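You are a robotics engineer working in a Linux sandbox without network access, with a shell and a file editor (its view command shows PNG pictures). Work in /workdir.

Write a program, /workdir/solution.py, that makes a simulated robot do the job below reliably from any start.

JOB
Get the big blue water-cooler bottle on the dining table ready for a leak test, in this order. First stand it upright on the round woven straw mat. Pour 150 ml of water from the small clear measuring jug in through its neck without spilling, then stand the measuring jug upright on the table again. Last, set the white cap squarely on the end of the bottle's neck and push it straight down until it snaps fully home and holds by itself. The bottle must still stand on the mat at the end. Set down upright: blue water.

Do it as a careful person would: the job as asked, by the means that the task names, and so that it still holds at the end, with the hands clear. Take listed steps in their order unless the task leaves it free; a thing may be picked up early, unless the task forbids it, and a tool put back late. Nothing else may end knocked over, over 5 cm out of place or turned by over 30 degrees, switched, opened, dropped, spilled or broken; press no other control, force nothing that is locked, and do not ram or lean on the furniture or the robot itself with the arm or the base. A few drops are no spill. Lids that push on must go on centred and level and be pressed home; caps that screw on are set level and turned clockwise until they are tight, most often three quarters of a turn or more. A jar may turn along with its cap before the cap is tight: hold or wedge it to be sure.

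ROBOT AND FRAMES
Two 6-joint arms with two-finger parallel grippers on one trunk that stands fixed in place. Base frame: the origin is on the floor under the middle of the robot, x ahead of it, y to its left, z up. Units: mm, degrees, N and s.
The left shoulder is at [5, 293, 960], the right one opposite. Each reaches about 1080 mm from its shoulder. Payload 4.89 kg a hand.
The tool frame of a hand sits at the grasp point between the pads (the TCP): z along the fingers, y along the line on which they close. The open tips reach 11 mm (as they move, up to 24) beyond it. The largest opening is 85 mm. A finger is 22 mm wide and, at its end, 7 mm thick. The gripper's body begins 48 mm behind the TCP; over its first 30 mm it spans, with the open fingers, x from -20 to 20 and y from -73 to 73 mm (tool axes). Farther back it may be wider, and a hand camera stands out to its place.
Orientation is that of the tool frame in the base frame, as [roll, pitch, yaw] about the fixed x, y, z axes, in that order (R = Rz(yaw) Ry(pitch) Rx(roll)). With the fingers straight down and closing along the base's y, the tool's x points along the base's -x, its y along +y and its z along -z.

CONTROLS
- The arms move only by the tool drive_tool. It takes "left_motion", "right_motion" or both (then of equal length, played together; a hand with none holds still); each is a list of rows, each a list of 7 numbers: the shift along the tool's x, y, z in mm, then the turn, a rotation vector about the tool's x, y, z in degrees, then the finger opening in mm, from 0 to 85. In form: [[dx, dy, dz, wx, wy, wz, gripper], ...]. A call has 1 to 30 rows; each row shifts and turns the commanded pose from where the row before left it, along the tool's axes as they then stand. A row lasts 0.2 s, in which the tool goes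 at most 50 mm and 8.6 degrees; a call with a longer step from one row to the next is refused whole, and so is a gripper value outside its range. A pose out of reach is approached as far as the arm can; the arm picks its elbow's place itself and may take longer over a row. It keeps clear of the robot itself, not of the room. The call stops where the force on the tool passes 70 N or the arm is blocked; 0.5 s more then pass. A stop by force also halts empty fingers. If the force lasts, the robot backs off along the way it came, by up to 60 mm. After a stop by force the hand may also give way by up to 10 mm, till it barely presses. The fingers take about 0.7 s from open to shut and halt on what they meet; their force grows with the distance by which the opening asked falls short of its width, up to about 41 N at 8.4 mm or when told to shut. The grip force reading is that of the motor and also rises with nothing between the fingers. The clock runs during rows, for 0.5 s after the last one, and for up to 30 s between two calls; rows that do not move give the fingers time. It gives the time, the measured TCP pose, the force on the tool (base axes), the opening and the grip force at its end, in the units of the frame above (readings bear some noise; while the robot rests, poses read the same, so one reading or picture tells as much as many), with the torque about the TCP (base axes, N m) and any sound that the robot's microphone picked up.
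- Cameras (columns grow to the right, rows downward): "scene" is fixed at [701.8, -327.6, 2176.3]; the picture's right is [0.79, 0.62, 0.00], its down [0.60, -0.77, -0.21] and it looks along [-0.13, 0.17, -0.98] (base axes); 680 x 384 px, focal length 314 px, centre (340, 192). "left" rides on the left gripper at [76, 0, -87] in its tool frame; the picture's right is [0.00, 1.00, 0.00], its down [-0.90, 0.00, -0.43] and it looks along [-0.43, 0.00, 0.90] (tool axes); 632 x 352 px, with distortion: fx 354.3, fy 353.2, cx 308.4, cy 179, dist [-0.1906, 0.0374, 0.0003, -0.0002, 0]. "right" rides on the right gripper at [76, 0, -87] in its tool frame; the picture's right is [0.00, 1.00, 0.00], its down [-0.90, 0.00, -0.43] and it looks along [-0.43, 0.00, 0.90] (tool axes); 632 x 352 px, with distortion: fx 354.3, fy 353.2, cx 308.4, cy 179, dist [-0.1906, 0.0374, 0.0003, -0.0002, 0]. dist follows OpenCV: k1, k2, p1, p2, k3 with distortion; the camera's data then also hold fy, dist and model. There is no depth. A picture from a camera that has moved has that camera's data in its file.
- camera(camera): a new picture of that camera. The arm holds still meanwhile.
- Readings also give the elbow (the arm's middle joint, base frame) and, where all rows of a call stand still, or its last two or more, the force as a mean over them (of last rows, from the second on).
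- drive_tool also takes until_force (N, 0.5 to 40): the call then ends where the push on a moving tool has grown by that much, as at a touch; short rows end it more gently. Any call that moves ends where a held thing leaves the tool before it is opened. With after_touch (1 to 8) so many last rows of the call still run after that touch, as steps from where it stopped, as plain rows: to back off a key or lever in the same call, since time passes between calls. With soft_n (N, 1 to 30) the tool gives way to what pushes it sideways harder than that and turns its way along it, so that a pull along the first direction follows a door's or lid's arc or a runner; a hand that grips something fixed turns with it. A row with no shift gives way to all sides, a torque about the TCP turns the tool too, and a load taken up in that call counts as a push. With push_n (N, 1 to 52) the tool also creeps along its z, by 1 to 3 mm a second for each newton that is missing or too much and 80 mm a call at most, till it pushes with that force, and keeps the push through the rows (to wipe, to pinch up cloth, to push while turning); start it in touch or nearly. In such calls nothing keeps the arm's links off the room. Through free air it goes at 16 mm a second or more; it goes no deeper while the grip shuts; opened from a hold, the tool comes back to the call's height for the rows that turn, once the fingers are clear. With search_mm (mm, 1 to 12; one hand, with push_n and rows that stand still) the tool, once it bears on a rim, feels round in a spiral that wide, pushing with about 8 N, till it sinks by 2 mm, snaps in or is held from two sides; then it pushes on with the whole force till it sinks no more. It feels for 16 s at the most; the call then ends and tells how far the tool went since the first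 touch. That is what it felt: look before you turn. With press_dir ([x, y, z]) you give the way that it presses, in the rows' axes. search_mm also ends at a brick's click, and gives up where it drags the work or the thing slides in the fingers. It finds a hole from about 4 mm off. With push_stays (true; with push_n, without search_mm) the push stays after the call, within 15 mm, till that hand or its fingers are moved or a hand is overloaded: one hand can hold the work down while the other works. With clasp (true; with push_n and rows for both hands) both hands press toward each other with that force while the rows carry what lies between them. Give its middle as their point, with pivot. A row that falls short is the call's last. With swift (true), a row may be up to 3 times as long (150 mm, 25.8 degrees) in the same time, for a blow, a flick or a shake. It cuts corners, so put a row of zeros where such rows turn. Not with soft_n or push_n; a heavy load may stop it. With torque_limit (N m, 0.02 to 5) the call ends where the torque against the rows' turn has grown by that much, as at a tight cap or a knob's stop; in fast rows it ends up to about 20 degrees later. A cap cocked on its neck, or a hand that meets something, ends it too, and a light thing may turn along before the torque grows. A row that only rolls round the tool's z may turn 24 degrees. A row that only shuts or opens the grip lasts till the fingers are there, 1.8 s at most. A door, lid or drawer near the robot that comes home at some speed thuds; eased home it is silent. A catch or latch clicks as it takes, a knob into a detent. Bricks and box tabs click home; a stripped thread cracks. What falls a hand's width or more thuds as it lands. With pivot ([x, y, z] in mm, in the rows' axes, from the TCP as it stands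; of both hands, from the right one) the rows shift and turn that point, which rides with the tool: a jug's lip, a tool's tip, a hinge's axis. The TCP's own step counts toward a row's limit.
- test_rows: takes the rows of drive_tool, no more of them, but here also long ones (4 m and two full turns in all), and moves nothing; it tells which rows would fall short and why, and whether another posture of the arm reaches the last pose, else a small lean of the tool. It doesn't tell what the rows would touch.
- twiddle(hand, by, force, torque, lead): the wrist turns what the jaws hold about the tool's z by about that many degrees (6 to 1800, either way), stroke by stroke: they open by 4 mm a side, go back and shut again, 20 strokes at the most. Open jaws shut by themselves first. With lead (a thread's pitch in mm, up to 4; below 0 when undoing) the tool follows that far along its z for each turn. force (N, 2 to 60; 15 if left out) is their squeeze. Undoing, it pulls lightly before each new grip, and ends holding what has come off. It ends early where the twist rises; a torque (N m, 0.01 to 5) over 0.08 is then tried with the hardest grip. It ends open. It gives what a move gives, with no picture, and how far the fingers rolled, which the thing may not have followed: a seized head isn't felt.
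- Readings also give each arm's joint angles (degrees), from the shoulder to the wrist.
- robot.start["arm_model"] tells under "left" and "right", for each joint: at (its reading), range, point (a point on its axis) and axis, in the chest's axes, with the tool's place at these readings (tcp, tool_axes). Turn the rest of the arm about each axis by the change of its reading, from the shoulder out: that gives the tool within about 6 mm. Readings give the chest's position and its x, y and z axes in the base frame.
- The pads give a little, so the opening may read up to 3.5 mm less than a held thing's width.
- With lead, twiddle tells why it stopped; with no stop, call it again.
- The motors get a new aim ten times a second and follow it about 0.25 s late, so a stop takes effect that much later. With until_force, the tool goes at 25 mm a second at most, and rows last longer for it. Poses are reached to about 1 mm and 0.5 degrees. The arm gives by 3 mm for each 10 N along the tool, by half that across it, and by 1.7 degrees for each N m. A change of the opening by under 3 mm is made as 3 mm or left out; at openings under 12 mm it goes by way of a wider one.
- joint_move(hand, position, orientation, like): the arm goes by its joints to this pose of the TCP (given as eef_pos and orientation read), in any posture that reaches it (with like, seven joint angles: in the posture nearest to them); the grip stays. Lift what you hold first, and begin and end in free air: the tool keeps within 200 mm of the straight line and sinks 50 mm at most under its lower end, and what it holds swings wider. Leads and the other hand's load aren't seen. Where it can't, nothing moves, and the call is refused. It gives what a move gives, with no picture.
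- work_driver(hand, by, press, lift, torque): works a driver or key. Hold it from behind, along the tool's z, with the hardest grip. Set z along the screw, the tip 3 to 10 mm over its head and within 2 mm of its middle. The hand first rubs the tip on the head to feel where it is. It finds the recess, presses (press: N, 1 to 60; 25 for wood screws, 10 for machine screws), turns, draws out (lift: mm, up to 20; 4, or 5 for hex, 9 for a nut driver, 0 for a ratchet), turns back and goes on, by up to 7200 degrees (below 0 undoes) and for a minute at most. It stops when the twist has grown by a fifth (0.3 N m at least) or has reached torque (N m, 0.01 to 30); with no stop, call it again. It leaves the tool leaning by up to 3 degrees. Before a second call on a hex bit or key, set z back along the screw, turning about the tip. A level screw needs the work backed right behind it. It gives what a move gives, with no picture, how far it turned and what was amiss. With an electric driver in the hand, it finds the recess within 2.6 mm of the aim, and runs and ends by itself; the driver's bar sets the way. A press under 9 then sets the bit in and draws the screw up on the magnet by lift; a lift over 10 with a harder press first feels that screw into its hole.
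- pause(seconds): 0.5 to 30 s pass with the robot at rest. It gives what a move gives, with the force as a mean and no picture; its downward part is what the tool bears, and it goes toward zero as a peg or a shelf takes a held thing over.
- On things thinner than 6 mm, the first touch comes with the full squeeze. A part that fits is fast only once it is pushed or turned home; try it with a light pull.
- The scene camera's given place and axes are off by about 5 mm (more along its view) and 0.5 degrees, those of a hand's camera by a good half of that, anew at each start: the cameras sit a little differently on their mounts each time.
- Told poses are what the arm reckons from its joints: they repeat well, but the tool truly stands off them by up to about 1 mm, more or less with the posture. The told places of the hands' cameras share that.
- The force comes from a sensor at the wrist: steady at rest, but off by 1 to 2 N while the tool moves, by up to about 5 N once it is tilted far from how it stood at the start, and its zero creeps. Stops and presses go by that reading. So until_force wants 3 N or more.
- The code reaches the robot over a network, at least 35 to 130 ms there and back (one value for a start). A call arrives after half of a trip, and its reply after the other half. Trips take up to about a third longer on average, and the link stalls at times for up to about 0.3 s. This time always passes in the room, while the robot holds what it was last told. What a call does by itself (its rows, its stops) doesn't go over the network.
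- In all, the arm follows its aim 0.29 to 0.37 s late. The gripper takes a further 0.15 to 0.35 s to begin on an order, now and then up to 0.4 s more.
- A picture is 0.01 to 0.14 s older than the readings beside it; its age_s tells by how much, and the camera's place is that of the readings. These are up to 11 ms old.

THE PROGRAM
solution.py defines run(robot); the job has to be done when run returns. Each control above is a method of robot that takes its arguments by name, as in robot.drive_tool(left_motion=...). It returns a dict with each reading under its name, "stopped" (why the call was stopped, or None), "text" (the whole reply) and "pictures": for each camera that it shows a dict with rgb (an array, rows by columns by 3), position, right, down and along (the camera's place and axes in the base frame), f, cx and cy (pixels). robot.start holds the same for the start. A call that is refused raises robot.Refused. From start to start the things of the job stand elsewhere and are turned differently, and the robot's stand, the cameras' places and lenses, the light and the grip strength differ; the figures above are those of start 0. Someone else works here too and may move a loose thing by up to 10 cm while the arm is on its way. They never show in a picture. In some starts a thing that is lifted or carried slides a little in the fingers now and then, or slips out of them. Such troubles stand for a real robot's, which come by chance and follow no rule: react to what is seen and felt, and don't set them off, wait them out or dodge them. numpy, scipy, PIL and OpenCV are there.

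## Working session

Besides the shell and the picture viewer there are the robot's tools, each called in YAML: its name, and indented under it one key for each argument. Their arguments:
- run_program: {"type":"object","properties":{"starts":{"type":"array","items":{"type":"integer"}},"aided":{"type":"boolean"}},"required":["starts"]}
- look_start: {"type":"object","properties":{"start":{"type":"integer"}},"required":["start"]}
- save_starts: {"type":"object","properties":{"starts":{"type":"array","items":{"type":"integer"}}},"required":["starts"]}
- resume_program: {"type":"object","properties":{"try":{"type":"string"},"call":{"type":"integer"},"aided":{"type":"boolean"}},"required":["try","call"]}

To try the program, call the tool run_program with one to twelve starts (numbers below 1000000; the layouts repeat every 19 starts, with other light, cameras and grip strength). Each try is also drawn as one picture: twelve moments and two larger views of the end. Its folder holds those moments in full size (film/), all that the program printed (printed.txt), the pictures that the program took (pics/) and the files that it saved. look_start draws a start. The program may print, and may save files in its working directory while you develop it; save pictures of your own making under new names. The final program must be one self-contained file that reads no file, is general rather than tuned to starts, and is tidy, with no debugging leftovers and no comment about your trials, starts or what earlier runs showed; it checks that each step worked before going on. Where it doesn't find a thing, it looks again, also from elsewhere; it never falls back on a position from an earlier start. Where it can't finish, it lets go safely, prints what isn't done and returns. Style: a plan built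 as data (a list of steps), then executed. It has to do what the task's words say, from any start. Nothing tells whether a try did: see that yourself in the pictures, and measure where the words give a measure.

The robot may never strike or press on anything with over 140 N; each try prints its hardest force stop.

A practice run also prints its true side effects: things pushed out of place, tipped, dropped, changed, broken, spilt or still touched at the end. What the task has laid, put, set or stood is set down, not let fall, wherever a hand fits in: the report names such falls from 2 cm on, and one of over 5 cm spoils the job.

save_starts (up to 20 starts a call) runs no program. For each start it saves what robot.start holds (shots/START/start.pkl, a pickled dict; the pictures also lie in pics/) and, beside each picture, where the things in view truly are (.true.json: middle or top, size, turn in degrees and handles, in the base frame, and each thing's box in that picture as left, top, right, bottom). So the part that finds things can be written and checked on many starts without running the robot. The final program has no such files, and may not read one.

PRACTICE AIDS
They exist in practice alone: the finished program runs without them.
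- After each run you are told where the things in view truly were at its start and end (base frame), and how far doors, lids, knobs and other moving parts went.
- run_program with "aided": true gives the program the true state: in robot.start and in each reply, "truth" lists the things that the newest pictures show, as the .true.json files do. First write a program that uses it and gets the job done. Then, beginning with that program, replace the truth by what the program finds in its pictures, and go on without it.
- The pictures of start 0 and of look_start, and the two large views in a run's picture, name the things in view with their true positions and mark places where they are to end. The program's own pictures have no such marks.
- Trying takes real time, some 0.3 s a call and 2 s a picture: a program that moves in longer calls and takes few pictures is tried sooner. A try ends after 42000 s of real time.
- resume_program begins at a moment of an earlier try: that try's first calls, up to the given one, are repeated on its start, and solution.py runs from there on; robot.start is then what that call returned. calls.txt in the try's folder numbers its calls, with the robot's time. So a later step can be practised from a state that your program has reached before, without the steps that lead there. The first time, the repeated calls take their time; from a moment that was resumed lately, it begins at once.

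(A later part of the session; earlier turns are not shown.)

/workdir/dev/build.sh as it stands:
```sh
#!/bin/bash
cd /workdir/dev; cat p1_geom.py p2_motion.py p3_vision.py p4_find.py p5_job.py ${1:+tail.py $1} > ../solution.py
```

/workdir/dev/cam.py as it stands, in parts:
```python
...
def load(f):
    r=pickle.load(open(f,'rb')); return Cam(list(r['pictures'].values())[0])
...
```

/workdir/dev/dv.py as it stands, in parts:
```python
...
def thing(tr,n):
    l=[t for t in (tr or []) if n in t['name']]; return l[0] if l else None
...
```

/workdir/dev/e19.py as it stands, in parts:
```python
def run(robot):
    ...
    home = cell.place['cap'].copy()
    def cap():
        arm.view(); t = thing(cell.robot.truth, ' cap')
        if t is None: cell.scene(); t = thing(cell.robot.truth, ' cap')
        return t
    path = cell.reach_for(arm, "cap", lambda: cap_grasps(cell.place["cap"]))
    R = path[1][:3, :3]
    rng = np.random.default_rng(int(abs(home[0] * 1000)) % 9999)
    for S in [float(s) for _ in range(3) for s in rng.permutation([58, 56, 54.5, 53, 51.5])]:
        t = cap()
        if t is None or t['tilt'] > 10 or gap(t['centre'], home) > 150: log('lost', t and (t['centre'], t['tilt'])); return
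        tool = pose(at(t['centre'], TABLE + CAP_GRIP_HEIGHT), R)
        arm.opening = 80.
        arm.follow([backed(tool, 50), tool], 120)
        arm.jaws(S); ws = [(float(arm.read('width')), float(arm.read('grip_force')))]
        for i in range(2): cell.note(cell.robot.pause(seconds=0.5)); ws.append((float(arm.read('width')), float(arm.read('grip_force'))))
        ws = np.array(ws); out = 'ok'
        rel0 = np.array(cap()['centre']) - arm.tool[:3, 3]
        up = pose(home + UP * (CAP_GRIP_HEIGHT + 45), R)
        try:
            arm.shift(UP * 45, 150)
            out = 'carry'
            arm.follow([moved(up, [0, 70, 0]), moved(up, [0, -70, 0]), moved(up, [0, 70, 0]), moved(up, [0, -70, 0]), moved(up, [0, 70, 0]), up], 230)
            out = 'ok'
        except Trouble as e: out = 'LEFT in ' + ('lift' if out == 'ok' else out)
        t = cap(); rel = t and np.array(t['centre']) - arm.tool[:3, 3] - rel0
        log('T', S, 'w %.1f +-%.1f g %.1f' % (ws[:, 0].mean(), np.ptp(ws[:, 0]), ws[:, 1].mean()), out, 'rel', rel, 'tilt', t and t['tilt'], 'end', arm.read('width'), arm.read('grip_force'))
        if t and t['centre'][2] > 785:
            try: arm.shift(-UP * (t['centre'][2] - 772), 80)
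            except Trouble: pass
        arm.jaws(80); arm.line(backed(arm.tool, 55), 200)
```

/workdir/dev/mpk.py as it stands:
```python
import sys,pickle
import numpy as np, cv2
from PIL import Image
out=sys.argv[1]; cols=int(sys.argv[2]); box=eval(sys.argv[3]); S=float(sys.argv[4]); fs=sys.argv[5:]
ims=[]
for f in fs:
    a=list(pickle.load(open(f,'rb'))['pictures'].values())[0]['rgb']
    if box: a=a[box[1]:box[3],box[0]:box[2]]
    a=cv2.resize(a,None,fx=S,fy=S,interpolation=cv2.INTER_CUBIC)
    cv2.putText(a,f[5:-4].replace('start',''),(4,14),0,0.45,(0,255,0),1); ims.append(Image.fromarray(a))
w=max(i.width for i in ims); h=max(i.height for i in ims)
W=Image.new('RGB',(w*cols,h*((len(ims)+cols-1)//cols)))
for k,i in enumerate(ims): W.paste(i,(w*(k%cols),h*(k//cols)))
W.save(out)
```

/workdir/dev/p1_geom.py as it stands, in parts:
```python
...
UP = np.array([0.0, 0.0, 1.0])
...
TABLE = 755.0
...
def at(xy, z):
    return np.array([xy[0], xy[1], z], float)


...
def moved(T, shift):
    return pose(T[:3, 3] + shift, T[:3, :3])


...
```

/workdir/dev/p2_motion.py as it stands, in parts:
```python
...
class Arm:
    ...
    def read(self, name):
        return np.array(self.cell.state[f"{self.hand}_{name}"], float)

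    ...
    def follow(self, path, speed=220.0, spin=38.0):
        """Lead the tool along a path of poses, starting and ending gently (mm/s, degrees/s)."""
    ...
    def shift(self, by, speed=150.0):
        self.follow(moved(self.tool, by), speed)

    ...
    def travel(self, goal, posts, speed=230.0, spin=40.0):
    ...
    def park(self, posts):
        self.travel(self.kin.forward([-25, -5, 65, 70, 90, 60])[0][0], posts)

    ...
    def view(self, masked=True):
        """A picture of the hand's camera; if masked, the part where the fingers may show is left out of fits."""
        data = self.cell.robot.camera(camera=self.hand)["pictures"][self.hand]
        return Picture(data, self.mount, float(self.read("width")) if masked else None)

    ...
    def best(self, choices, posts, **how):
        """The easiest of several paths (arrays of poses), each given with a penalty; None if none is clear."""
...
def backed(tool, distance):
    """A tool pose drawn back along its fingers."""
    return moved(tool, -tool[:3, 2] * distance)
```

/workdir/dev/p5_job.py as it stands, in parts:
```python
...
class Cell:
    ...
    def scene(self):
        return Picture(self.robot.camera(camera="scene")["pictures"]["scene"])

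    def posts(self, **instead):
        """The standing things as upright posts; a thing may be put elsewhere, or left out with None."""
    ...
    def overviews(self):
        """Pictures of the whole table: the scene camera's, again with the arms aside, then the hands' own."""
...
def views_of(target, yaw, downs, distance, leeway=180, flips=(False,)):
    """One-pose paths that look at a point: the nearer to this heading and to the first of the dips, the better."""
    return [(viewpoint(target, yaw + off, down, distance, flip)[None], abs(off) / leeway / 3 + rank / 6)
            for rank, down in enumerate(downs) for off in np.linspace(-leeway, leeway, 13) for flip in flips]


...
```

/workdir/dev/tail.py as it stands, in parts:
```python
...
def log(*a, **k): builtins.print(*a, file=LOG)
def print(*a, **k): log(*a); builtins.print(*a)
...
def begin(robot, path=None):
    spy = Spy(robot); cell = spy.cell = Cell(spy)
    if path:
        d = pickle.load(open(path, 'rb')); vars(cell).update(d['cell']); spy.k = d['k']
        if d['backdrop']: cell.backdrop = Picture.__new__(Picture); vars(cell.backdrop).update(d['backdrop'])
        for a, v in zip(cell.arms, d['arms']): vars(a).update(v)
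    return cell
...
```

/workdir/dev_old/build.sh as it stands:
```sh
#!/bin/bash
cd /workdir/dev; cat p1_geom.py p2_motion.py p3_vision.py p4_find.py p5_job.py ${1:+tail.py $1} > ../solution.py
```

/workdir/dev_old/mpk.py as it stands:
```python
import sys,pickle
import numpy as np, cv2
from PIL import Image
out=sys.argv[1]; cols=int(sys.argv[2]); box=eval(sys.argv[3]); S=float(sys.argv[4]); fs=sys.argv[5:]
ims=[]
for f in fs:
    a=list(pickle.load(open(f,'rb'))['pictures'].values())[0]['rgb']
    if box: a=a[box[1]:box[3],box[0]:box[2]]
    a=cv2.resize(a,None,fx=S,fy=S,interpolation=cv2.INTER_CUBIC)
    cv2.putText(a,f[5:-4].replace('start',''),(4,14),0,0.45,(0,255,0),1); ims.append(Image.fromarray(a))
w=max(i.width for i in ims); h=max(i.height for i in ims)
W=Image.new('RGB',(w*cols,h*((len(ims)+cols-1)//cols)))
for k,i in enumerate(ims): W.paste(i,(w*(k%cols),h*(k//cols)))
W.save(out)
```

```bash
cd /workdir/runs; python - <<'EOF'
import glob,re
for f in sorted(glob.glob('038_*/log.txt')):
    out=[]
    for l in open(f):
        if l.startswith('lost'): out.append(l.strip())
        m=re.match(r'T (\S+) w (\S+) \+-(\S+) g (\S+) (.*) rel (.*) tilt (\S+) end (\S+) (\S+)',l)
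        if m:
            S,w,pw,g,o,rel,tilt,we,ge=m.groups()
            r=[float(x) for x in re.findall(r'-?\d+\.?\d*',rel)] or [999]
            d=sum(x*x for x in r)**.5
            out.append(S+('~' if float(pw)>1 else '')+('' if o=='ok' and d<2.2 else f'[{o} {d:.0f}mm {tilt}deg g{g}]'))
    print(f[4:-8],' '.join(out))
EOF
```

```text
start116 58.0[ok 4mm 4deg g2.7] 56.0 53.0 51.5[ok 3mm 2deg g11.4] 54.5 56.0[ok 8mm 1deg g4.7] 51.5[ok 4mm 2deg g10.8] 54.5[ok 3mm 2deg g6.5] 53.0 58.0[ok 13mm 4deg g2.3] 53.0[ok 4mm 1deg g8.5] 58.0[ok 9mm 7deg g2.7] 51.5 54.5[ok 11mm 3deg g6.7] 56.0[ok 6mm 2deg g4.6]
start119 56.0[ok 6mm 4deg g4.1] 51.5 58.0[ok 3mm 3deg g1.9] 53.0[ok 4mm 0deg g7.7] 54.5 58.0[ok 8mm 8deg g2.2] 51.5[ok 9mm 6deg g9.7] 56.0[ok 4mm 4deg g3.5] 54.5 53.0 53.0 58.0 56.0 54.5 51.5
start121 54.5 58.0[LEFT in carry 68mm 1deg g2.4] 56.0 53.0 51.5 53.0[ok 6mm 1deg g6.3] 51.5 56.0[ok 3mm 5deg g3.1] 54.5 58.0[ok 5mm 4deg g2.0] 51.5[ok 9mm 1deg g7.6] 58.0 54.5 56.0 53.0[ok 6mm 2deg g5.9]
start126 53.0 58.0 54.5[LEFT in carry 63mm 0deg g6.4] 51.5 56.0 58.0[LEFT in carry 68mm 0deg g2.4] 54.5 51.5 53.0 56.0[LEFT in carry 46mm 0deg g4.3] 51.5 58.0[ok 6mm 3deg g1.7] 53.0 56.0[ok 4mm 1deg g3.5] 54.5~[ok 3mm 0deg g6.5]
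start127 53.0 51.5 56.0~ 58.0~ 54.5~[LEFT in lift 1mm 0deg g10.3] 51.5 54.5~[LEFT in lift 1mm 0deg g11.6] 56.0~[LEFT in lift 3mm 0deg g0.6] 58.0 53.0~ 53.0~[ok 5mm 1deg g17.4] 54.5~[LEFT in lift 42mm 0deg g11.4] 51.5 58.0 56.0~[LEFT in lift 7mm 0deg g8.0]
start135 58.0 51.5 54.5[LEFT in carry 46mm 0deg g6.4] 56.0[LEFT in carry 78mm 0deg g4.9] 53.0[ok 4mm 1deg g8.6] 58.0[LEFT in carry 75mm 0deg g2.5] 51.5[LEFT in carry 148mm 0deg g11.3] 54.5 53.0[ok 6mm 2deg g9.2] 56.0 53.0[ok 3mm 0deg g8.3] 51.5[ok 3mm 2deg g11.0] 56.0 58.0 54.5[ok 6mm 1deg g6.4]
start136 51.5 58.0 54.5 56.0[ok 2mm 6deg g4.0] 53.0 58.0 53.0 51.5 56.0 54.5[ok 5mm 5deg g5.6] 58.0 53.0 54.5[ok 6mm 1deg g4.6] 56.0 51.5
start138 58.0 54.5[LEFT in carry 48mm 0deg g5.9] 53.0 51.5 56.0 53.0[ok 3mm 2deg g7.3] 51.5 56.0 58.0[LEFT in carry 74mm 1deg g1.6] 54.5 51.5[LEFT in carry 68mm 0deg g8.2] 56.0[LEFT in carry 54mm 0deg g2.9] 54.5 58.0~[LEFT in lift 47mm 0deg g7.0] 53.0
start29 51.5 54.5 58.0~[LEFT in lift 0mm 0deg g7.6] 53.0 56.0 54.5 53.0 51.5 56.0 58.0[ok 43mm 1deg g2.2] 53.0 56.0[LEFT in carry 45mm 0deg g3.4] 54.5 58.0 51.5
start32 56.0~ 54.5 51.5 58.0~ 53.0 51.5 56.0 53.0 58.0~ 54.5 51.5 53.0 56.0~ 54.5 58.0~
start33 53.0 58.0~ 51.5 56.0~ 54.5 53.0 54.5 51.5 58.0 56.0 56.0~ 54.5 53.0 51.5 58.0~
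start9 56.0[LEFT in lift 44mm 3deg g4.2] 58.0 54.5[ok 7mm 1deg g5.4] 51.5 53.0[ok 2mm 3deg g7.9] 58.0 51.5 54.5 53.0 56.0 54.5 51.5[ok 4mm 3deg g11.4] 56.0[ok 4mm 1deg g4.3] 53.0[ok 6mm 2deg g8.9] 58.0
```

```bash
cd /workdir/runs; python - <<'EOF'
import glob,re,pickle,numpy as np
from scipy.spatial.transform import Rotation
np.set_printoptions(precision=0,suppress=True)
rows=[]
for f in sorted(glob.glob('038_*/log.txt')):
    d=pickle.load(open(sorted(glob.glob(f[:-7]+'v*left*.pkl'))[-1],'rb'))
    R=Rotation.from_euler('xyz',d['state']['left_orientation'],degrees=True).as_matrix()
    h=R[:,2]*[1,1,0]; h/=np.linalg.norm(h); s=np.cross([0,0,1],h)
    prev=''
    for l in open(f):
        m=re.match(r'T (\S+) w (\S+) \+-(\S+) g (\S+) (.*) rel (.*) tilt (\S+) end (\S+) (\S+)',l)
        if m:
            S,w,pw,g,o,rel,tilt,we,ge=m.groups()
            r=np.array([float(x) for x in re.findall(r'-?\d+\.?\d*',rel)])
            if len(r)==3 and np.linalg.norm(r)>3.5 and float(pw)<1: rows.append((float(S),f[9:-8],o,np.array([r@h,r@s,r[2]]),tilt,re.findall(r'row \d+',prev)[:1] if o!='ok' else ''))
        prev=l
for r in sorted(rows,key=lambda r:(r[2]!='ok',r[0])): print(*r)
EOF
```

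```text
51.5 116 ok [-1.  0. -4.] 2 
51.5 119 ok [-2. -0. -8.] 6 
51.5 121 ok [-1. -1. -9.] 1 
51.5 9 ok [-1. -0. -4.] 3 
53.0 116 ok [-1. -0. -4.] 1 
53.0 119 ok [-0.  0. -4.] 0 
53.0 121 ok [-1.  0. -6.] 1 
53.0 121 ok [-2. -0. -5.] 2 
53.0 135 ok [ 0.  0. -4.] 1 
53.0 135 ok [-3. -0. -5.] 2 
53.0 9 ok [-0.  0. -6.] 2 
54.5 116 ok [  1.  -0. -11.] 3 
54.5 135 ok [-1.  0. -6.] 1 
54.5 136 ok [-5.  0. -0.] 5 
54.5 136 ok [-0.  0. -6.] 1 
54.5 9 ok [-1.  0. -7.] 1 
56.0 116 ok [ 1.  0. -8.] 1 
56.0 116 ok [-0. -0. -6.] 2 
56.0 119 ok [-0. -0. -6.] 4 
56.0 119 ok [-1. -1. -4.] 4 
56.0 126 ok [-1.  0. -4.] 1 
56.0 9 ok [-0.  0. -4.] 1 
58.0 116 ok [-1.  0. -4.] 4 
58.0 116 ok [ -0.   1. -13.] 4 
58.0 116 ok [ 0.  0. -9.] 7 
58.0 119 ok [-1.  0. -8.] 8 
58.0 121 ok [-0.  0. -5.] 4 
58.0 126 ok [ 1. -0. -6.] 3 
58.0 29 ok [  4.   8. -42.] 1 
51.5 135 LEFT in carry [-110.  -89.  -45.] 0 ['row 15']
51.5 138 LEFT in carry [ 30.  41. -45.] 0 ['row 21']
54.5 126 LEFT in carry [ 28.  35. -44.] 0 ['row 21']
54.5 135 LEFT in carry [-12.  -0. -45.] 0 ['row 9']
54.5 138 LEFT in carry [ 18.  -2. -45.] 0 ['row 20']
56.0 126 LEFT in carry [  6. -13. -44.] 0 ['row 12']
56.0 135 LEFT in carry [ 41.  48. -46.] 0 ['row 14']
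56.0 138 LEFT in carry [ 29.  -1. -45.] 0 ['row 15']
56.0 29 LEFT in carry [ -6. -10. -43.] 0 ['row 13']
56.0 9 LEFT in lift [  6. -10. -43.] 3 ['row 7']
58.0 121 LEFT in carry [ 47.  22. -44.] 1 ['row 20']
58.0 126 LEFT in carry [-49. -17. -44.] 0 ['row 20']
58.0 135 LEFT in carry [ 43.  42. -45.] 0 ['row 21']
58.0 138 LEFT in carry [ 57.  16. -45.] 1 ['row 9']
```

```bash
cd /workdir/dev; python - <<'EOF'
s = open('e19.py').read()
s = s.replace("[float(s) for _ in range(3) for s in rng.permutation([58, 56, 54.5, 53, 51.5])]", "[53.0] * 14")
s = s.replace("CAP_GRIP_HEIGHT + 45", "CAP_GRIP_HEIGHT + 260").replace("arm.shift(UP * 45, 150)", "arm.shift(UP * 260, 200)")
s = s.replace("moved(up, [0, 70, 0]), moved(up, [0, -70, 0]), moved(up, [0, 70, 0]), moved(up, [0, -70, 0]), moved(up, [0, 70, 0]), up", "moved(up, [0, 70, 0]), moved(up, [0, -70, 0]), moved(up, [0, 70, 0]), moved(up, [0, -70, 0]), up")
s = s.replace("arm.shift(-UP * (t['centre'][2] - 772), 80)", "arm.shift(-UP * (t['centre'][2] - 772), 200)")
s = s.replace("for i in range(2): cell.note", "for i in range(1): cell.note")
s = s.replace("arm.follow([backed(tool, 50), tool], 120)", "arm.follow([backed(tool, 50), tool], 200)")
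open('e20.py', 'w').write(s)
EOF
./build.sh e20.py
```

```text
(no output)
```

run_program:
  starts: [116,135,136,9,119,121,138,29,126]
  aided: true

```text
start 116: the program ran to its end; ended at 276 s after 157 calls; force stops 0; side effects: none; picture: runs/039_start116/film.png
truly, at the start (base frame, mm): five-gallon water jug middle [555.0, -233.0, 994.0], turned 92.0 degrees; woven place mat middle [541.0, 72.0, 757.0], turned -36.0 degrees; measuring jug middle [522.0, 363.0, 818.0], turned 49.0 degrees; dining table top [650.0, 100.0, 755.0], turned 90.0 degrees
truly, at the end (base frame, mm): five-gallon water jug middle [555.0, -233.0, 994.0], turned 92.0 degrees; woven place mat middle [541.0, 72.0, 757.0], turned -36.0 degrees; measuring jug middle [522.0, 363.0, 818.0], turned 49.0 degrees; dining table top [650.0, 100.0, 755.0], turned 90.0 degrees; water jug cap middle [866.0, 264.0, 772.0], turned 93.0 degrees; white napkin middle [1048.0, 399.0, 755.0], its own corners [[1192.0, 231.0, 757.0], [1215.0, 533.0, 756.0], [913.0, 561.0, 758.0], [892.0, 260.0, 755.0]], 100% lying open

start 135: the program ran to its end; ended at 159 s after 92 calls; force stops 0; side effects: water jug/cap tipped; picture: runs/039_start135/film.png
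truly, at the start (base frame, mm): five-gallon water jug middle [555.0, -233.0, 994.0], turned 92.0 degrees; woven place mat middle [541.0, 72.0, 757.0], turned -36.0 degrees; measuring jug middle [522.0, 363.0, 818.0], turned 49.0 degrees; dining table top [650.0, 100.0, 755.0], turned 90.0 degrees
truly, at the end (base frame, mm):

start 136: the program ran to its end; ended at 280 s after 157 calls; force stops 0; side effects: none; picture: runs/039_start136/film.png
truly, at the start (base frame, mm): five-gallon water jug middle [664.0, -179.0, 994.0], turned -104.0 degrees; woven place mat middle [641.0, 235.0, 757.0], turned 76.0 degrees; measuring jug middle [535.0, 507.0, 818.0], turned -118.0 degrees; dining table top [650.0, 50.0, 755.0], turned 90.0 degrees
truly, at the end (base frame, mm): five-gallon water jug middle [664.0, -179.0, 994.0], turned -104.0 degrees; woven place mat middle [641.0, 235.0, 757.0], turned 76.0 degrees; measuring jug middle [535.0, 507.0, 818.0], turned -118.0 degrees; dining table top [650.0, 50.0, 755.0], turned 90.0 degrees; water jug cap middle [858.0, 215.0, 771.0], turned 78.0 degrees; white napkin middle [1048.0, 350.0, 755.0], its own corners [[1191.0, 180.0, 757.0], [1216.0, 482.0, 756.0], [913.0, 512.0, 758.0], [891.0, 211.0, 756.0]], 100% lying open

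start 9: the program ran to its end; ended at 282 s after 157 calls; force stops 0; side effects: none; picture: runs/039_start9/film.png
truly, at the start (base frame, mm): five-gallon water jug middle [640.0, -276.0, 994.0], turned 51.0 degrees; woven place mat middle [566.0, 123.0, 757.0], turned 10.0 degrees; measuring jug middle [577.0, 513.0, 818.0], turned -82.0 degrees; dining table top [650.0, 100.0, 755.0], turned 90.0 degrees
truly, at the end (base frame, mm): five-gallon water jug middle [640.0, -276.0, 994.0], turned 51.0 degrees; woven place mat middle [566.0, 123.0, 757.0], turned 10.0 degrees; measuring jug middle [577.0, 513.0, 818.0], turned -82.0 degrees; dining table top [650.0, 100.0, 755.0], turned 90.0 degrees; water jug cap middle [859.0, 251.0, 771.0], turned 94.0 degrees; white napkin middle [1048.0, 400.0, 755.0], its own corners [[1191.0, 230.0, 757.0], [1216.0, 532.0, 756.0], [913.0, 562.0, 758.0], [891.0, 261.0, 756.0]], 100% lying open

start 119: the program ran to its end; ended at 276 s after 157 calls; force stops 0; side effects: none; picture: runs/039_start119/film.png
truly, at the start (base frame, mm): five-gallon water jug middle [657.0, -197.0, 994.0], turned -18.0 degrees; woven place mat middle [559.0, 181.0, 757.0], turned -142.0 degrees; measuring jug middle [735.0, 410.0, 818.0], turned -5.0 degrees; dining table top [650.0, 50.0, 755.0], turned 90.0 degrees
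truly, at the end (base frame, mm): five-gallon water jug middle [657.0, -197.0, 994.0], turned -18.0 degrees; woven place mat middle [559.0, 181.0, 757.0], turned -142.0 degrees; measuring jug middle [735.0, 410.0, 818.0], turned -5.0 degrees; dining table top [650.0, 50.0, 755.0], turned 90.0 degrees; water jug cap middle [857.0, 198.0, 771.0], turned 93.0 degrees; white napkin middle [1048.0, 350.0, 756.0], its own corners [[1191.0, 180.0, 757.0], [1216.0, 482.0, 756.0], [913.0, 512.0, 758.0], [893.0, 214.0, 755.0]], 100% lying open

start 121: the program ran to its end; ended at 297 s after 157 calls; force stops 0; side effects: none; picture: runs/039_start121/film.png
truly, at the start (base frame, mm): five-gallon water jug middle [736.0, -382.0, 994.0], turned -92.0 degrees; woven place mat middle [552.0, 26.0, 757.0], turned 155.0 degrees; measuring jug middle [499.0, 394.0, 818.0], turned -127.0 degrees; dining table top [650.0, 50.0, 755.0], turned 90.0 degrees
truly, at the end (base frame, mm): five-gallon water jug middle [736.0, -382.0, 994.0], turned -92.0 degrees; woven place mat middle [552.0, 26.0, 757.0], turned 155.0 degrees; measuring jug middle [499.0, 394.0, 818.0], turned -127.0 degrees; dining table top [650.0, 50.0, 755.0], turned 90.0 degrees; water jug cap middle [865.0, 202.0, 771.0], turned 78.0 degrees; white napkin middle [1048.0, 350.0, 755.0], its own corners [[1191.0, 180.0, 757.0], [1216.0, 482.0, 756.0], [913.0, 512.0, 758.0], [892.0, 211.0, 755.0]], 100% lying open

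start 138: the program ran to its end; ended at 24 s after 15 calls; force stops 0; side effects: water jug/cap tipped; picture: runs/039_start138/film.png
truly, at the start (base frame, mm): five-gallon water jug middle [657.0, -197.0, 994.0], turned -18.0 degrees; woven place mat middle [559.0, 181.0, 757.0], turned -142.0 degrees; measuring jug middle [735.0, 410.0, 818.0], turned -5.0 degrees; dining table top [650.0, 50.0, 755.0], turned 90.0 degrees
truly, at the end (base frame, mm): five-gallon water jug middle [657.0, -197.0, 994.0], turned -18.0 degrees; woven place mat middle [559.0, 181.0, 757.0], turned -142.0 degrees; measuring jug middle [735.0, 410.0, 818.0], turned -5.0 degrees; dining table top [650.0, 50.0, 755.0], turned 90.0 degrees; water jug cap middle [757.0, 26.0, 786.0], turned -71.0 degrees; white napkin middle [1048.0, 350.0, 756.0], its own corners [[1191.0, 181.0, 757.0], [1216.0, 483.0, 756.0], [913.0, 513.0, 758.0], [893.0, 214.0, 755.0]], 100% lying open

start 29: the program ran to its end; ended at 60 s after 36 calls; force stops 0; side effects: water jug/cap tipped; picture: runs/039_start29/film.png
truly, at the start (base frame, mm): five-gallon water jug middle [668.0, -297.0, 994.0], turned 64.0 degrees; woven place mat middle [541.0, 53.0, 757.0], turned -106.0 degrees; measuring jug middle [812.0, 549.0, 818.0], turned -22.0 degrees; dining table top [650.0, 50.0, 755.0], turned 90.0 degrees
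truly, at the end (base frame, mm): five-gallon water jug middle [668.0, -297.0, 994.0], turned 64.0 degrees; woven place mat middle [541.0, 53.0, 757.0], turned -106.0 degrees; measuring jug middle [812.0, 549.0, 818.0], turned -22.0 degrees; dining table top [650.0, 50.0, 755.0], turned 90.0 degrees; water jug cap middle [1035.0, 382.0, 772.0], turned -116.0 degrees; white napkin middle [1048.0, 350.0, 755.0], its own corners [[1191.0, 181.0, 757.0], [1216.0, 483.0, 756.0], [913.0, 513.0, 758.0], [891.0, 211.0, 756.0]], 100% lying open

start 126: the program ran to its end; ended at 39 s after 24 calls; force stops 0; side effects: water jug/cap tipped; picture: runs/039_start126/film.png
truly, at the start (base frame, mm): five-gallon water jug middle [721.0, -367.0, 994.0], turned 85.0 degrees; woven place mat middle [551.0, 124.0, 757.0], turned 102.0 degrees; measuring jug middle [756.0, 503.0, 818.0], turned 133.0 degrees; dining table top [650.0, 50.0, 755.0], turned 90.0 degrees
truly, at the end (base frame, mm): five-gallon water jug middle [721.0, -367.0, 994.0], turned 85.0 degrees; woven place mat middle [551.0, 124.0, 757.0], turned 102.0 degrees; measuring jug middle [756.0, 503.0, 818.0], turned 133.0 degrees; dining table top [650.0, 50.0, 755.0], turned 90.0 degrees; water jug cap middle [732.0, 260.0, 771.0], turned -154.0 degrees; white napkin middle [1048.0, 350.0, 756.0], its own corners [[1191.0, 181.0, 757.0], [1216.0, 483.0, 756.0], [913.0, 513.0, 758.0], [893.0, 214.0, 755.0]], 100% lying open
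```

```bash
cd /workdir/runs; python - <<'EOF'
import glob,re
for f in sorted(glob.glob('039_*/log.txt')):
    out=[]; prev=''
    for l in open(f):
        if l.startswith('lost'): out.append(l.strip())
        m=re.match(r'T (\S+) w (\S+) \+-(\S+) g (\S+) (.*) rel (.*) tilt (\S+) end (\S+) (\S+)',l)
        if m:
            S,w,pw,g,o,rel,tilt,we,ge=m.groups()
            r=[float(x) for x in re.findall(r'-?\d+\.?\d*',rel)] or [999]
            d=sum(x*x for x in r)**.5
            out.append(('~' if float(pw)>1 else '')+('.' if o=='ok' and d<2.2 else f'[{d:.0f}]' if o=='ok' else f'[{o} {re.findall(r"row [0-9]+|thud",prev)} {rel} {tilt}deg]'))
        prev=l
    print(f[4:-8],' '.join(out))
EOF
```

```text
start116 . . . [14] [15] [3] [3] [3] [4] [3] . . [6] .
start119 . [7] [7] [3] [3] . [11] . . . [6] [6] [3] [7]
start121 . . . . . . . . [5] . . [12] [7] [4]
start126 [LEFT in lift ['thud', 'row 11'] [ -38.2  -91.1 -243.8] 6deg] [LEFT in carry ['thud', 'row 18'] [-156.6   61.6 -239.3] 113deg] lost ([732.0, 260.0, 771.0], 180)
start135 . . [3] . . . . [LEFT in lift ['row 8'] None Nonedeg] lost None
start136 . . . . . . . . . . . . [3] [5]
start138 [LEFT in carry ['thud', 'row 5'] [-105.9  -79.  -243.9] 90deg] lost ([757.0, 26.0, 786.0], 90)
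start29 . . [LEFT in lift ['thud', 'row 12'] [ 184.6  118.9 -244.8] 91deg] lost ([1035.0, 382.0, 772.0], 180)
start9 [2] . [4] [10] . . . . . [6] [4] [3] . [5]
```

```bash
cd /workdir/dev; cat > e21.py <<'EOF'
def run(robot):
    cell = begin(robot); arm = cell.left; arm.opening = 85.
    arm.shift(UP * 150); arm.park([])
    cell.robot.tag = 'far'; cell.scene(); tr = cell.robot.truth
    for k, n in (('bottle', 'gallon'), ('mat', 'mat'), ('jug', 'measuring')):
        t = thing(tr, n); cell.place[k] = at(t['centre'], TABLE)
    t = thing(tr, ' cap')
    if t is None:
        for p in cell.overviews():
            t = t or thing(cell.robot.truth, ' cap')
    print(t)
    if t is None: return
    c = np.array(t['centre'], float)
    for yaw, down in ((0, 90), (-90, 65), (0, 65), (90, 65), (45, 50)):
        path = arm.best(views_of(c, yaw, [down], 215, 30), cell.posts())
        if path is None: print('no view', yaw, down); continue
        try: arm.travel(path[0], cell.posts())
        except Trouble as e: print(e); continue
        cell.robot.tag = f'near{yaw}_{down}'; arm.view()
EOF
./build.sh e21.py; for s in 138 126 29 135; do tail -1 ../runs/039_start$s/calls.txt; done
```

```text
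15 23.9 s camera
24 39.0 s camera
36 60.0 s camera
92 158.9 s camera
```

resume_program:
  try: "039_start138"
  call: 15
  aided: true

```text
start 138: the program ran to its end; ended at 92 s after 21 calls; force stops 0; side effects: water jug/cap tipped; picture: runs/040_start138/film.png
truly, at the start (base frame, mm): five-gallon water jug middle [657.0, -197.0, 994.0], turned -18.0 degrees; woven place mat middle [559.0, 181.0, 757.0], turned -142.0 degrees; measuring jug middle [735.0, 410.0, 818.0], turned -5.0 degrees; dining table top [650.0, 50.0, 755.0], turned 90.0 degrees
truly, at the end (base frame, mm): five-gallon water jug middle [657.0, -197.0, 994.0], turned -18.0 degrees; woven place mat middle [559.0, 181.0, 757.0], turned -142.0 degrees; measuring jug middle [735.0, 410.0, 818.0], turned -5.0 degrees; dining table top [650.0, 50.0, 755.0], turned 90.0 degrees
None
```

resume_program:
  try: "039_start126"
  call: 24
  aided: true

```text
start 126: the program ran to its end; ended at 108 s after 21 calls; force stops 0; side effects: water jug/cap tipped; picture: runs/041_start126/film.png
truly, at the start (base frame, mm): five-gallon water jug middle [721.0, -367.0, 994.0], turned 85.0 degrees; woven place mat middle [551.0, 124.0, 757.0], turned 102.0 degrees; measuring jug middle [756.0, 503.0, 818.0], turned 133.0 degrees; dining table top [650.0, 50.0, 755.0], turned 90.0 degrees
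truly, at the end (base frame, mm): five-gallon water jug middle [721.0, -367.0, 994.0], turned 85.0 degrees; woven place mat middle [551.0, 124.0, 757.0], turned 102.0 degrees; measuring jug middle [756.0, 503.0, 818.0], turned 133.0 degrees; dining table top [650.0, 50.0, 755.0], turned 90.0 degrees
None
```

resume_program:
  try: "039_start29"
  call: 36
  aided: true

```text
start 29: the program ran to its end; ended at 129 s after 21 calls; force stops 0; side effects: water jug/cap tipped; picture: runs/042_start29/film.png
truly, at the start (base frame, mm): five-gallon water jug middle [668.0, -297.0, 994.0], turned 64.0 degrees; woven place mat middle [541.0, 53.0, 757.0], turned -106.0 degrees; measuring jug middle [812.0, 549.0, 818.0], turned -22.0 degrees; dining table top [650.0, 50.0, 755.0], turned 90.0 degrees
truly, at the end (base frame, mm): five-gallon water jug middle [668.0, -297.0, 994.0], turned 64.0 degrees; woven place mat middle [541.0, 53.0, 757.0], turned -106.0 degrees; measuring jug middle [812.0, 549.0, 818.0], turned -22.0 degrees; dining table top [650.0, 50.0, 755.0], turned 90.0 degrees
None
```

```bash
cd /workdir; ls runs/04[0-2]*/v*.pkl; python dev/mpk.py pics/fallen.png 4 "(160,20,480,340)" 1 runs/04[0-2]*/v*near*.pkl; python dev/mpk.py pics/fallen_far.png 3 "(200,20,620,300)" 1.05 runs/04[0-2]*/v01*far*.pkl
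```

```text
runs/040_start138/v01_scene_far.pkl
runs/040_start138/v02_scene_far.pkl
runs/040_start138/v03_scene_far.pkl
runs/040_start138/v04_left_far.pkl
runs/040_start138/v05_right_far.pkl
runs/040_start138/v06_left_far.pkl
runs/041_start126/v01_scene_far.pkl
runs/041_start126/v02_scene_far.pkl
runs/041_start126/v03_scene_far.pkl
runs/041_start126/v04_left_far.pkl
runs/041_start126/v05_right_far.pkl
runs/041_start126/v06_left_far.pkl
runs/042_start29/v01_scene_far.pkl
runs/042_start29/v02_scene_far.pkl
runs/042_start29/v03_scene_far.pkl
runs/042_start29/v04_left_far.pkl
runs/042_start29/v05_right_far.pkl
runs/042_start29/v06_left_far.pklTraceback (most recent call last):
  File "/workdir/dev/mpk.py", line 7, in <module>
    a=list(pickle.load(open(f,'rb'))['pictures'].values())[0]['rgb']
                       ~~~~^^^^^^^^
FileNotFoundError: [Errno 2] No such file or directory: 'runs/04[0-2]*/v*near*.pkl'
```

View /workdir/pics/fallen.png

```text
The path /workdir/pics/fallen.png does not exist. Please provide a valid path.
```

View /workdir/pics/fallen_far.png

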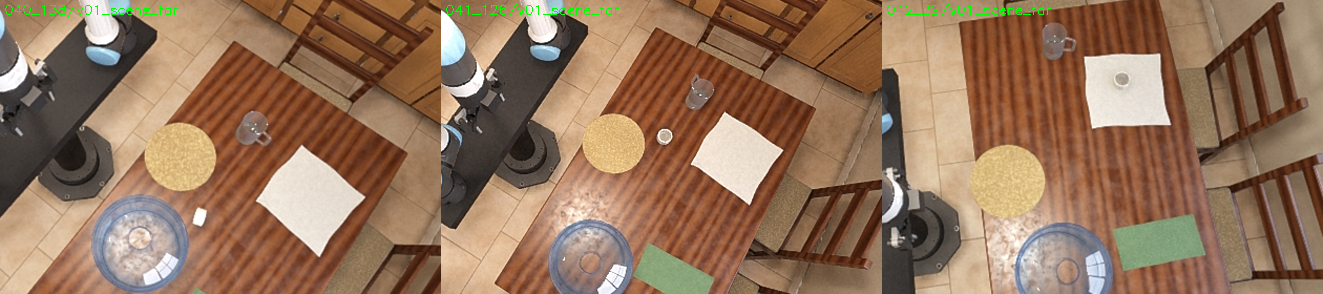

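```bash
cd /workdir/dev; python - <<'EOF'
s = open('e21.py').read()
a = s.index("    t = thing(tr, ' cap')"); b = s.index("    for yaw, down in")
s = s[:a] + "    c = np.array({657: (757, 26, 786), 721: (732, 260, 771), 668: (1035, 382, 772)}[round(cell.place['bottle'][0])], float)\n" + s[b:]
s = s.replace("((0, 90), (-90, 65), (0, 65), (90, 65), (45, 50))", "((0, 90), (-90, 65), (0, 65), (90, 65), (20, 70))")
s = s.replace("cell.robot.tag = f'near{yaw}_{down}'; arm.view()", "cell.robot.tag = f'near{yaw}_{down}'; arm.view(); t = thing(cell.robot.truth, ' cap')\n    print(t)")
open('e21.py', 'w').write(s)
EOF
./build.sh e21.py
```

```text
(no output)
```

resume_program:
  try: "039_start138"
  call: 15
  aided: true

```text
start 138: the program ran to its end; ended at 71 s after 15 calls; force stops 0; side effects: water jug/cap tipped; picture: runs/043_start138/film.png
truly, at the start (base frame, mm): five-gallon water jug middle [657.0, -197.0, 994.0], turned -18.0 degrees; woven place mat middle [559.0, 181.0, 757.0], turned -142.0 degrees; measuring jug middle [735.0, 410.0, 818.0], turned -5.0 degrees; dining table top [650.0, 50.0, 755.0], turned 90.0 degrees
truly, at the end (base frame, mm): five-gallon water jug middle [657.0, -197.0, 994.0], turned -18.0 degrees; woven place mat middle [559.0, 181.0, 757.0], turned -142.0 degrees; measuring jug middle [735.0, 410.0, 818.0], turned -5.0 degrees; dining table top [650.0, 50.0, 755.0], turned 90.0 degrees; water jug cap middle [757.0, 26.0, 786.0], turned -71.0 degrees
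no view 90 65
{'name': 'water jug cap', 'centre': [757.0, 26.0, 786.0], 'size': [62.0, 62.0, 32.0], 'yaw': -71.0, 'tilt': 90, 'foot_top_z': [744.0, 828.0]}
```

resume_program:
  try: "039_start126"
  call: 24
  aided: true

```text
start 126: the program ran to its end; ended at 76 s after 15 calls; force stops 0; side effects: water jug/cap tipped; picture: runs/044_start126/film.png
truly, at the start (base frame, mm): five-gallon water jug middle [721.0, -367.0, 994.0], turned 85.0 degrees; woven place mat middle [551.0, 124.0, 757.0], turned 102.0 degrees; measuring jug middle [756.0, 503.0, 818.0], turned 133.0 degrees; dining table top [650.0, 50.0, 755.0], turned 90.0 degrees
truly, at the end (base frame, mm): five-gallon water jug middle [721.0, -367.0, 994.0], turned 85.0 degrees; woven place mat middle [551.0, 124.0, 757.0], turned 102.0 degrees; measuring jug middle [756.0, 503.0, 818.0], turned 133.0 degrees; dining table top [650.0, 50.0, 755.0], turned 90.0 degrees; water jug cap middle [732.0, 260.0, 771.0], turned -154.0 degrees; white napkin middle [1048.0, 350.0, 756.0], its own corners [[1191.0, 181.0, 757.0], [1216.0, 483.0, 756.0], [913.0, 513.0, 758.0], [893.0, 214.0, 755.0]], 100% lying open
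{'name': 'water jug cap', 'centre': [732.0, 260.0, 771.0], 'size': [62.0, 62.0, 32.0], 'yaw': -154.0, 'tilt': 180, 'foot_top_z': [755.0, 787.0]}
```

resume_program:
  try: "039_start29"
  call: 36
  aided: true

```text
start 29: the program ran to its end; ended at 97 s after 15 calls; force stops 0; side effects: water jug/cap tipped; picture: runs/045_start29/film.png
truly, at the start (base frame, mm): five-gallon water jug middle [668.0, -297.0, 994.0], turned 64.0 degrees; woven place mat middle [541.0, 53.0, 757.0], turned -106.0 degrees; measuring jug middle [812.0, 549.0, 818.0], turned -22.0 degrees; dining table top [650.0, 50.0, 755.0], turned 90.0 degrees
truly, at the end (base frame, mm): five-gallon water jug middle [668.0, -297.0, 994.0], turned 64.0 degrees; woven place mat middle [541.0, 53.0, 757.0], turned -106.0 degrees; measuring jug middle [813.0, 549.0, 818.0], turned -21.0 degrees; dining table top [650.0, 50.0, 755.0], turned 90.0 degrees; water jug cap middle [1035.0, 382.0, 772.0], turned -116.0 degrees; white napkin middle [1048.0, 350.0, 755.0], its own corners [[1191.0, 181.0, 757.0], [1216.0, 483.0, 756.0], [913.0, 513.0, 758.0], [891.0, 211.0, 756.0]], 100% lying open
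{'name': 'water jug cap', 'centre': [1035.0, 382.0, 772.0], 'size': [62.0, 62.0, 32.0], 'yaw': -116.0, 'tilt': 180, 'foot_top_z': [756.0, 788.0]}
```

```bash
cd /workdir; python dev/mpk.py pics/fallen.png 5 "(190,60,430,300)" 1.1 runs/04[3-5]*/v*near*.pkl
```

```text
(no output)
```

View /workdir/pics/fallen.png

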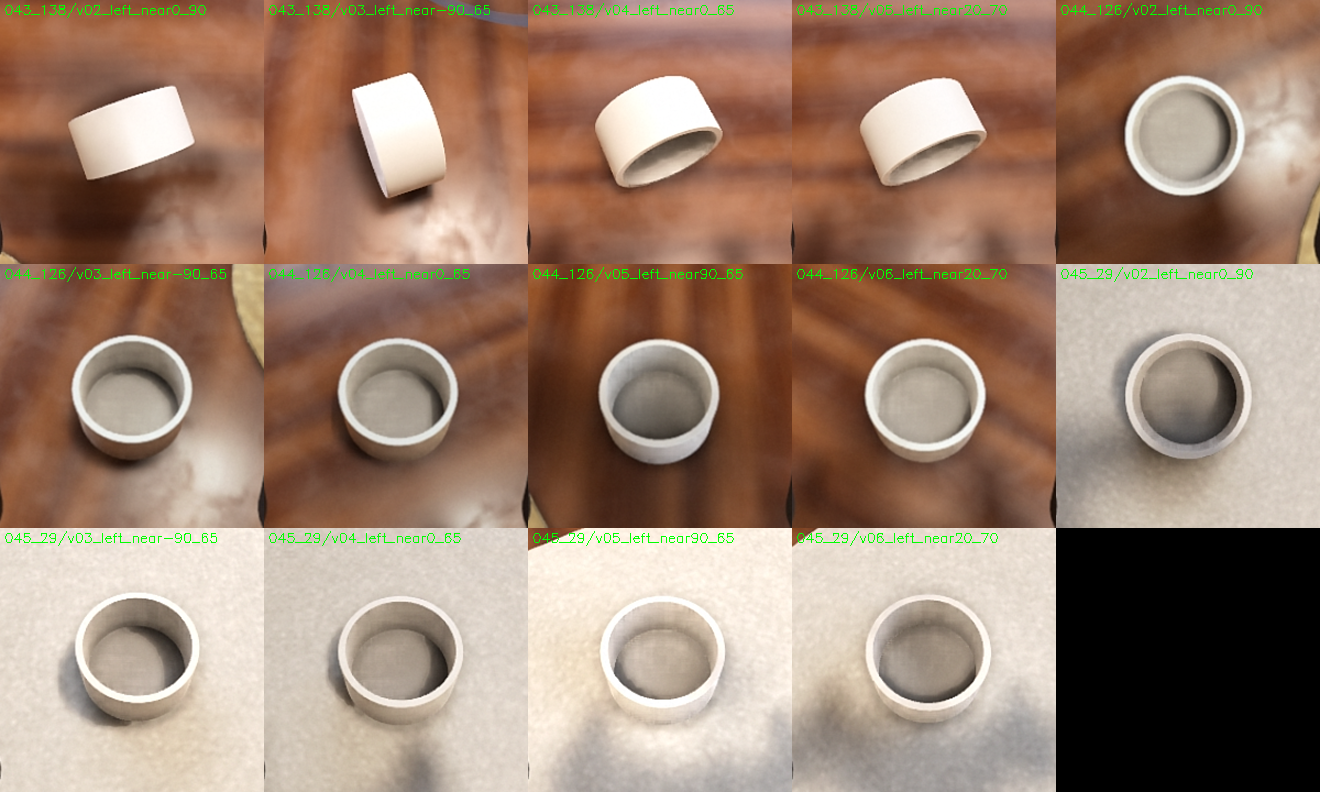

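```bash
cd /workdir/dev; mkdir -p ../dev_old/b1; cp p*.py ../dev_old/b1/; cat fake.py | head -70; cat fk.sh; grep -n "^# ------" p*.py
```

```text
import sys,pickle,importlib,time,traceback,os
import numpy as np
sys.path.insert(0,'/workdir'); os.chdir('/tmp')
import solution as S
from scipy.spatial.transform import Rotation
L=pickle.load(open('/workdir/dev/layouts.pkl','rb'))
class Fake:
    class Refused(Exception): pass
    def __init__(s,n,shift=None):
        s.start=pickle.load(open(f'/workdir/shots/{n}/start.pkl','rb')); s.st=dict(s.start); d=L[n]
        s.w={k:S.at(d[k],755) for k in ('bottle','mat','jug','cap')}; s.yaw=d['yaw']; s.held={}; s.cell=None; s.minroom=(999,''); s.minease=(999,''); s.tag=''; s.pics=0; s.shift=shift; s.tilt=0
    def T(s,h): return S.pose(s.st[h+'_eef_pos'],Rotation.from_euler('xyz',s.st[h+'_orientation'],degrees=True).as_matrix())
    def pause(s,seconds): s.st['t']+=seconds; return dict(s.st)
    def drive_tool(s,left_motion=None,right_motion=None,until_force=None,push_n=None,search_mm=None,**k):
        h,rows=('left',left_motion) if left_motion else ('right',right_motion); assert 1<=len(rows)<=30,len(rows)
        arm=getattr(s.cell,h); T=s.T(h); s.st['stopped']=None; Ts=[]; s.st['text']='heard: snap' if push_n and push_n>40 else ''
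        if search_mm: T=S.moved(T,-S.UP*31)
        if s.tag=='press_cap' and until_force: s.st['stopped']='touch'
        for r in rows:
            assert np.linalg.norm(r[:3])<=50 and np.linalg.norm(r[3:6])<=8.6,r
            T=T@S.pose(r[:3],Rotation.from_rotvec(r[3:6],degrees=True).as_matrix()); Ts.append(T)
            s.st['t']+=max(.2,np.linalg.norm(r[:3])/25 if until_force else 0)
        s.st['t']+=.6; s.st[h+'_eef_pos']=T[:3,3].tolist(); s.st[h+'_orientation']=Rotation.from_matrix(T[:3,:3]).as_euler('xyz',degrees=True).tolist()
        q=arm.kin.joints(np.array(Ts)); e=arm.kin.ease(q); s.minease=min(s.minease,(round(e),s.tag))
        if not until_force and not push_n and s.tag not in ('pour','seat_cap','press_cap') and e>0 and len(rows)>1:
            near=[n for n in ('jug','cap','bottle') if n not in s.held.get(h,{}) and np.linalg.norm(Ts[0][:3,3]-s.w[n]-S.UP*{'jug':105,'cap':24,'bottle':453}[n])<100]
            s.minroom=min(s.minroom,(round(arm.room(q,s.cell.posts(**dict.fromkeys(near)),load=S.NO_LOAD if T[2,3]<900 or Ts[0][2,3]<900 else None)),s.tag+':'+h))
        w=rows[-1][6]
        if arm.holds and w==S.SQUEEZES[arm.holds] and h not in s.held: s.held[h]={arm.holds:np.linalg.inv(T)@S.pose(s.w[arm.holds],S.turn(S.UP,s.yaw))}; s.st['t']+=1
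        if not arm.holds and h in s.held:
            (n,g),=s.held.pop(h).items(); s.w[n]=S.at((T@g)[:3,3],755); s.st['t']+=1
            if n=='jug': s.yaw=S.bearing((T@g)[:3,0])
        s.st[h+'_width']=np.mean(S.WIDTHS[arm.holds]) if arm.holds and h in s.held else w
        s.st[h+"_ft_force"]=[0,0,0]; s.st[h+'_grip_force']=30*(h in s.held)
        if h in s.held:
            (n,g),=s.held[h].items(); z=(T@g)[2,3]; s.st[h+'_ft_force']=[0,0,-7.6 if z>760 else 0]
            if n=='jug' and s.tag in ('take_jug','make_room'): s.tilt=max(s.tilt,max(np.degrees(np.arccos(min(1,(t@g)[2,2]))) for t in Ts))
        return dict(s.st)
    def camera(s,camera):
        s.pics+=1; s.st['t']+=.3
        if s.shift and s.tag==s.shift[0]: s.w[s.shift[1]]=s.w[s.shift[1]]+s.shift[2]; s.shift=None
        return dict(pictures=s.start['pictures'])
R=None
S.fit=lambda v,g,*a:(g,1)
S.neck_offset=lambda p,f:np.zeros(3) if S.gap(f,R.w['bottle'])<2 else None
S.find=lambda p,name,near,reach,floor=755,posts=():S.at(R.w[name],floor)
S.find_water=lambda p,near,reach:S.at(R.w['jug'],755+float(os.environ.get('LV',45)))
S.find_handle=lambda p,foot:R.yaw
S.find_neck=lambda ps,near,reach=14:S.at(R.w['bottle'],near[2]) if S.gap(near,R.w['bottle'])<reach else None
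S.true_mount=lambda ps,caps:(np.r_[np.zeros(6),caps[-1][:2],31],0)
S.find_motion=lambda *a:np.eye(4)
S.check_amount=lambda c:(S.look_into_jug(c),setattr(c,'volume',c.rest))
def go(n,names,shift=None):
    global R
    R=Fake(n,shift); cell=R.cell=S.Cell(R); out=f'{n:2d}'; t0=time.time()
    try:
        for f in names:
            R.tag=f; getattr(S,f)(cell); out+=f' {R.st["t"]:.0f}' if f in ('make_room','pour','check_result') else ''
            if f=='make_room': out+=f' cap {np.round(L[n]["cap"])}->{R.w["cap"][:2].round()}'
    except S.Trouble as e: out+=f' TROUBLE {f}: {e}'
    mv={k:(R.w[k][:2]).round().tolist() for k in ('jug',) if S.gap(R.w[k],L[n][k])>20}
    print(out,'| room',R.minroom,'ease',R.minease,'pics',R.pics,'cpu',round(time.time()-t0),mv,R.w['cap'][:2].round(),flush=True)
if __name__=='__main__':
    for n in eval(sys.argv[1]): go(n,sys.argv[2].split())
#!/bin/bash
cd /workdir; S=${1:-"find_things true_camera make_room place_bottle gauge_neck watch_neck gauge_water take_jug bring_jug pour put_jug check_amount take_cap bring_cap seat_cap press_cap check_result"}
for r in "range(0,10)" "range(10,19)"; do OMP_NUM_THREADS=1 python3 dev/fake.py "$r" "$S" > "/tmp/g_$r.txt" 2>&1 & done; wait; cat /tmp/g_range*.txt | grep -v -e tilts -e '^ [0-9. ]*\]$' 
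p1_geom.py:30:# ---------------------------------------------------------------- geometry
p1_geom.py:95:# ---------------------------------------------------------------- kinematics
p2_motion.py:3:# ---------------------------------------------------------------- arms
p3_vision.py:3:# ---------------------------------------------------------------- pictures
p4_find.py:3:# ---------------------------------------------------------------- finding the things
p5_job.py:3:# ---------------------------------------------------------------- the work place
p5_job.py:129:# ---------------------------------------------------------------- getting ready
p5_job.py:183:# ---------------------------------------------------------------- the bottle
p5_job.py:308:# ---------------------------------------------------------------- the jug
p5_job.py:392:# ---------------------------------------------------------------- pouring
p5_job.py:494:# ---------------------------------------------------------------- the cap
p5_job.py:631:# ---------------------------------------------------------------- the plan
```

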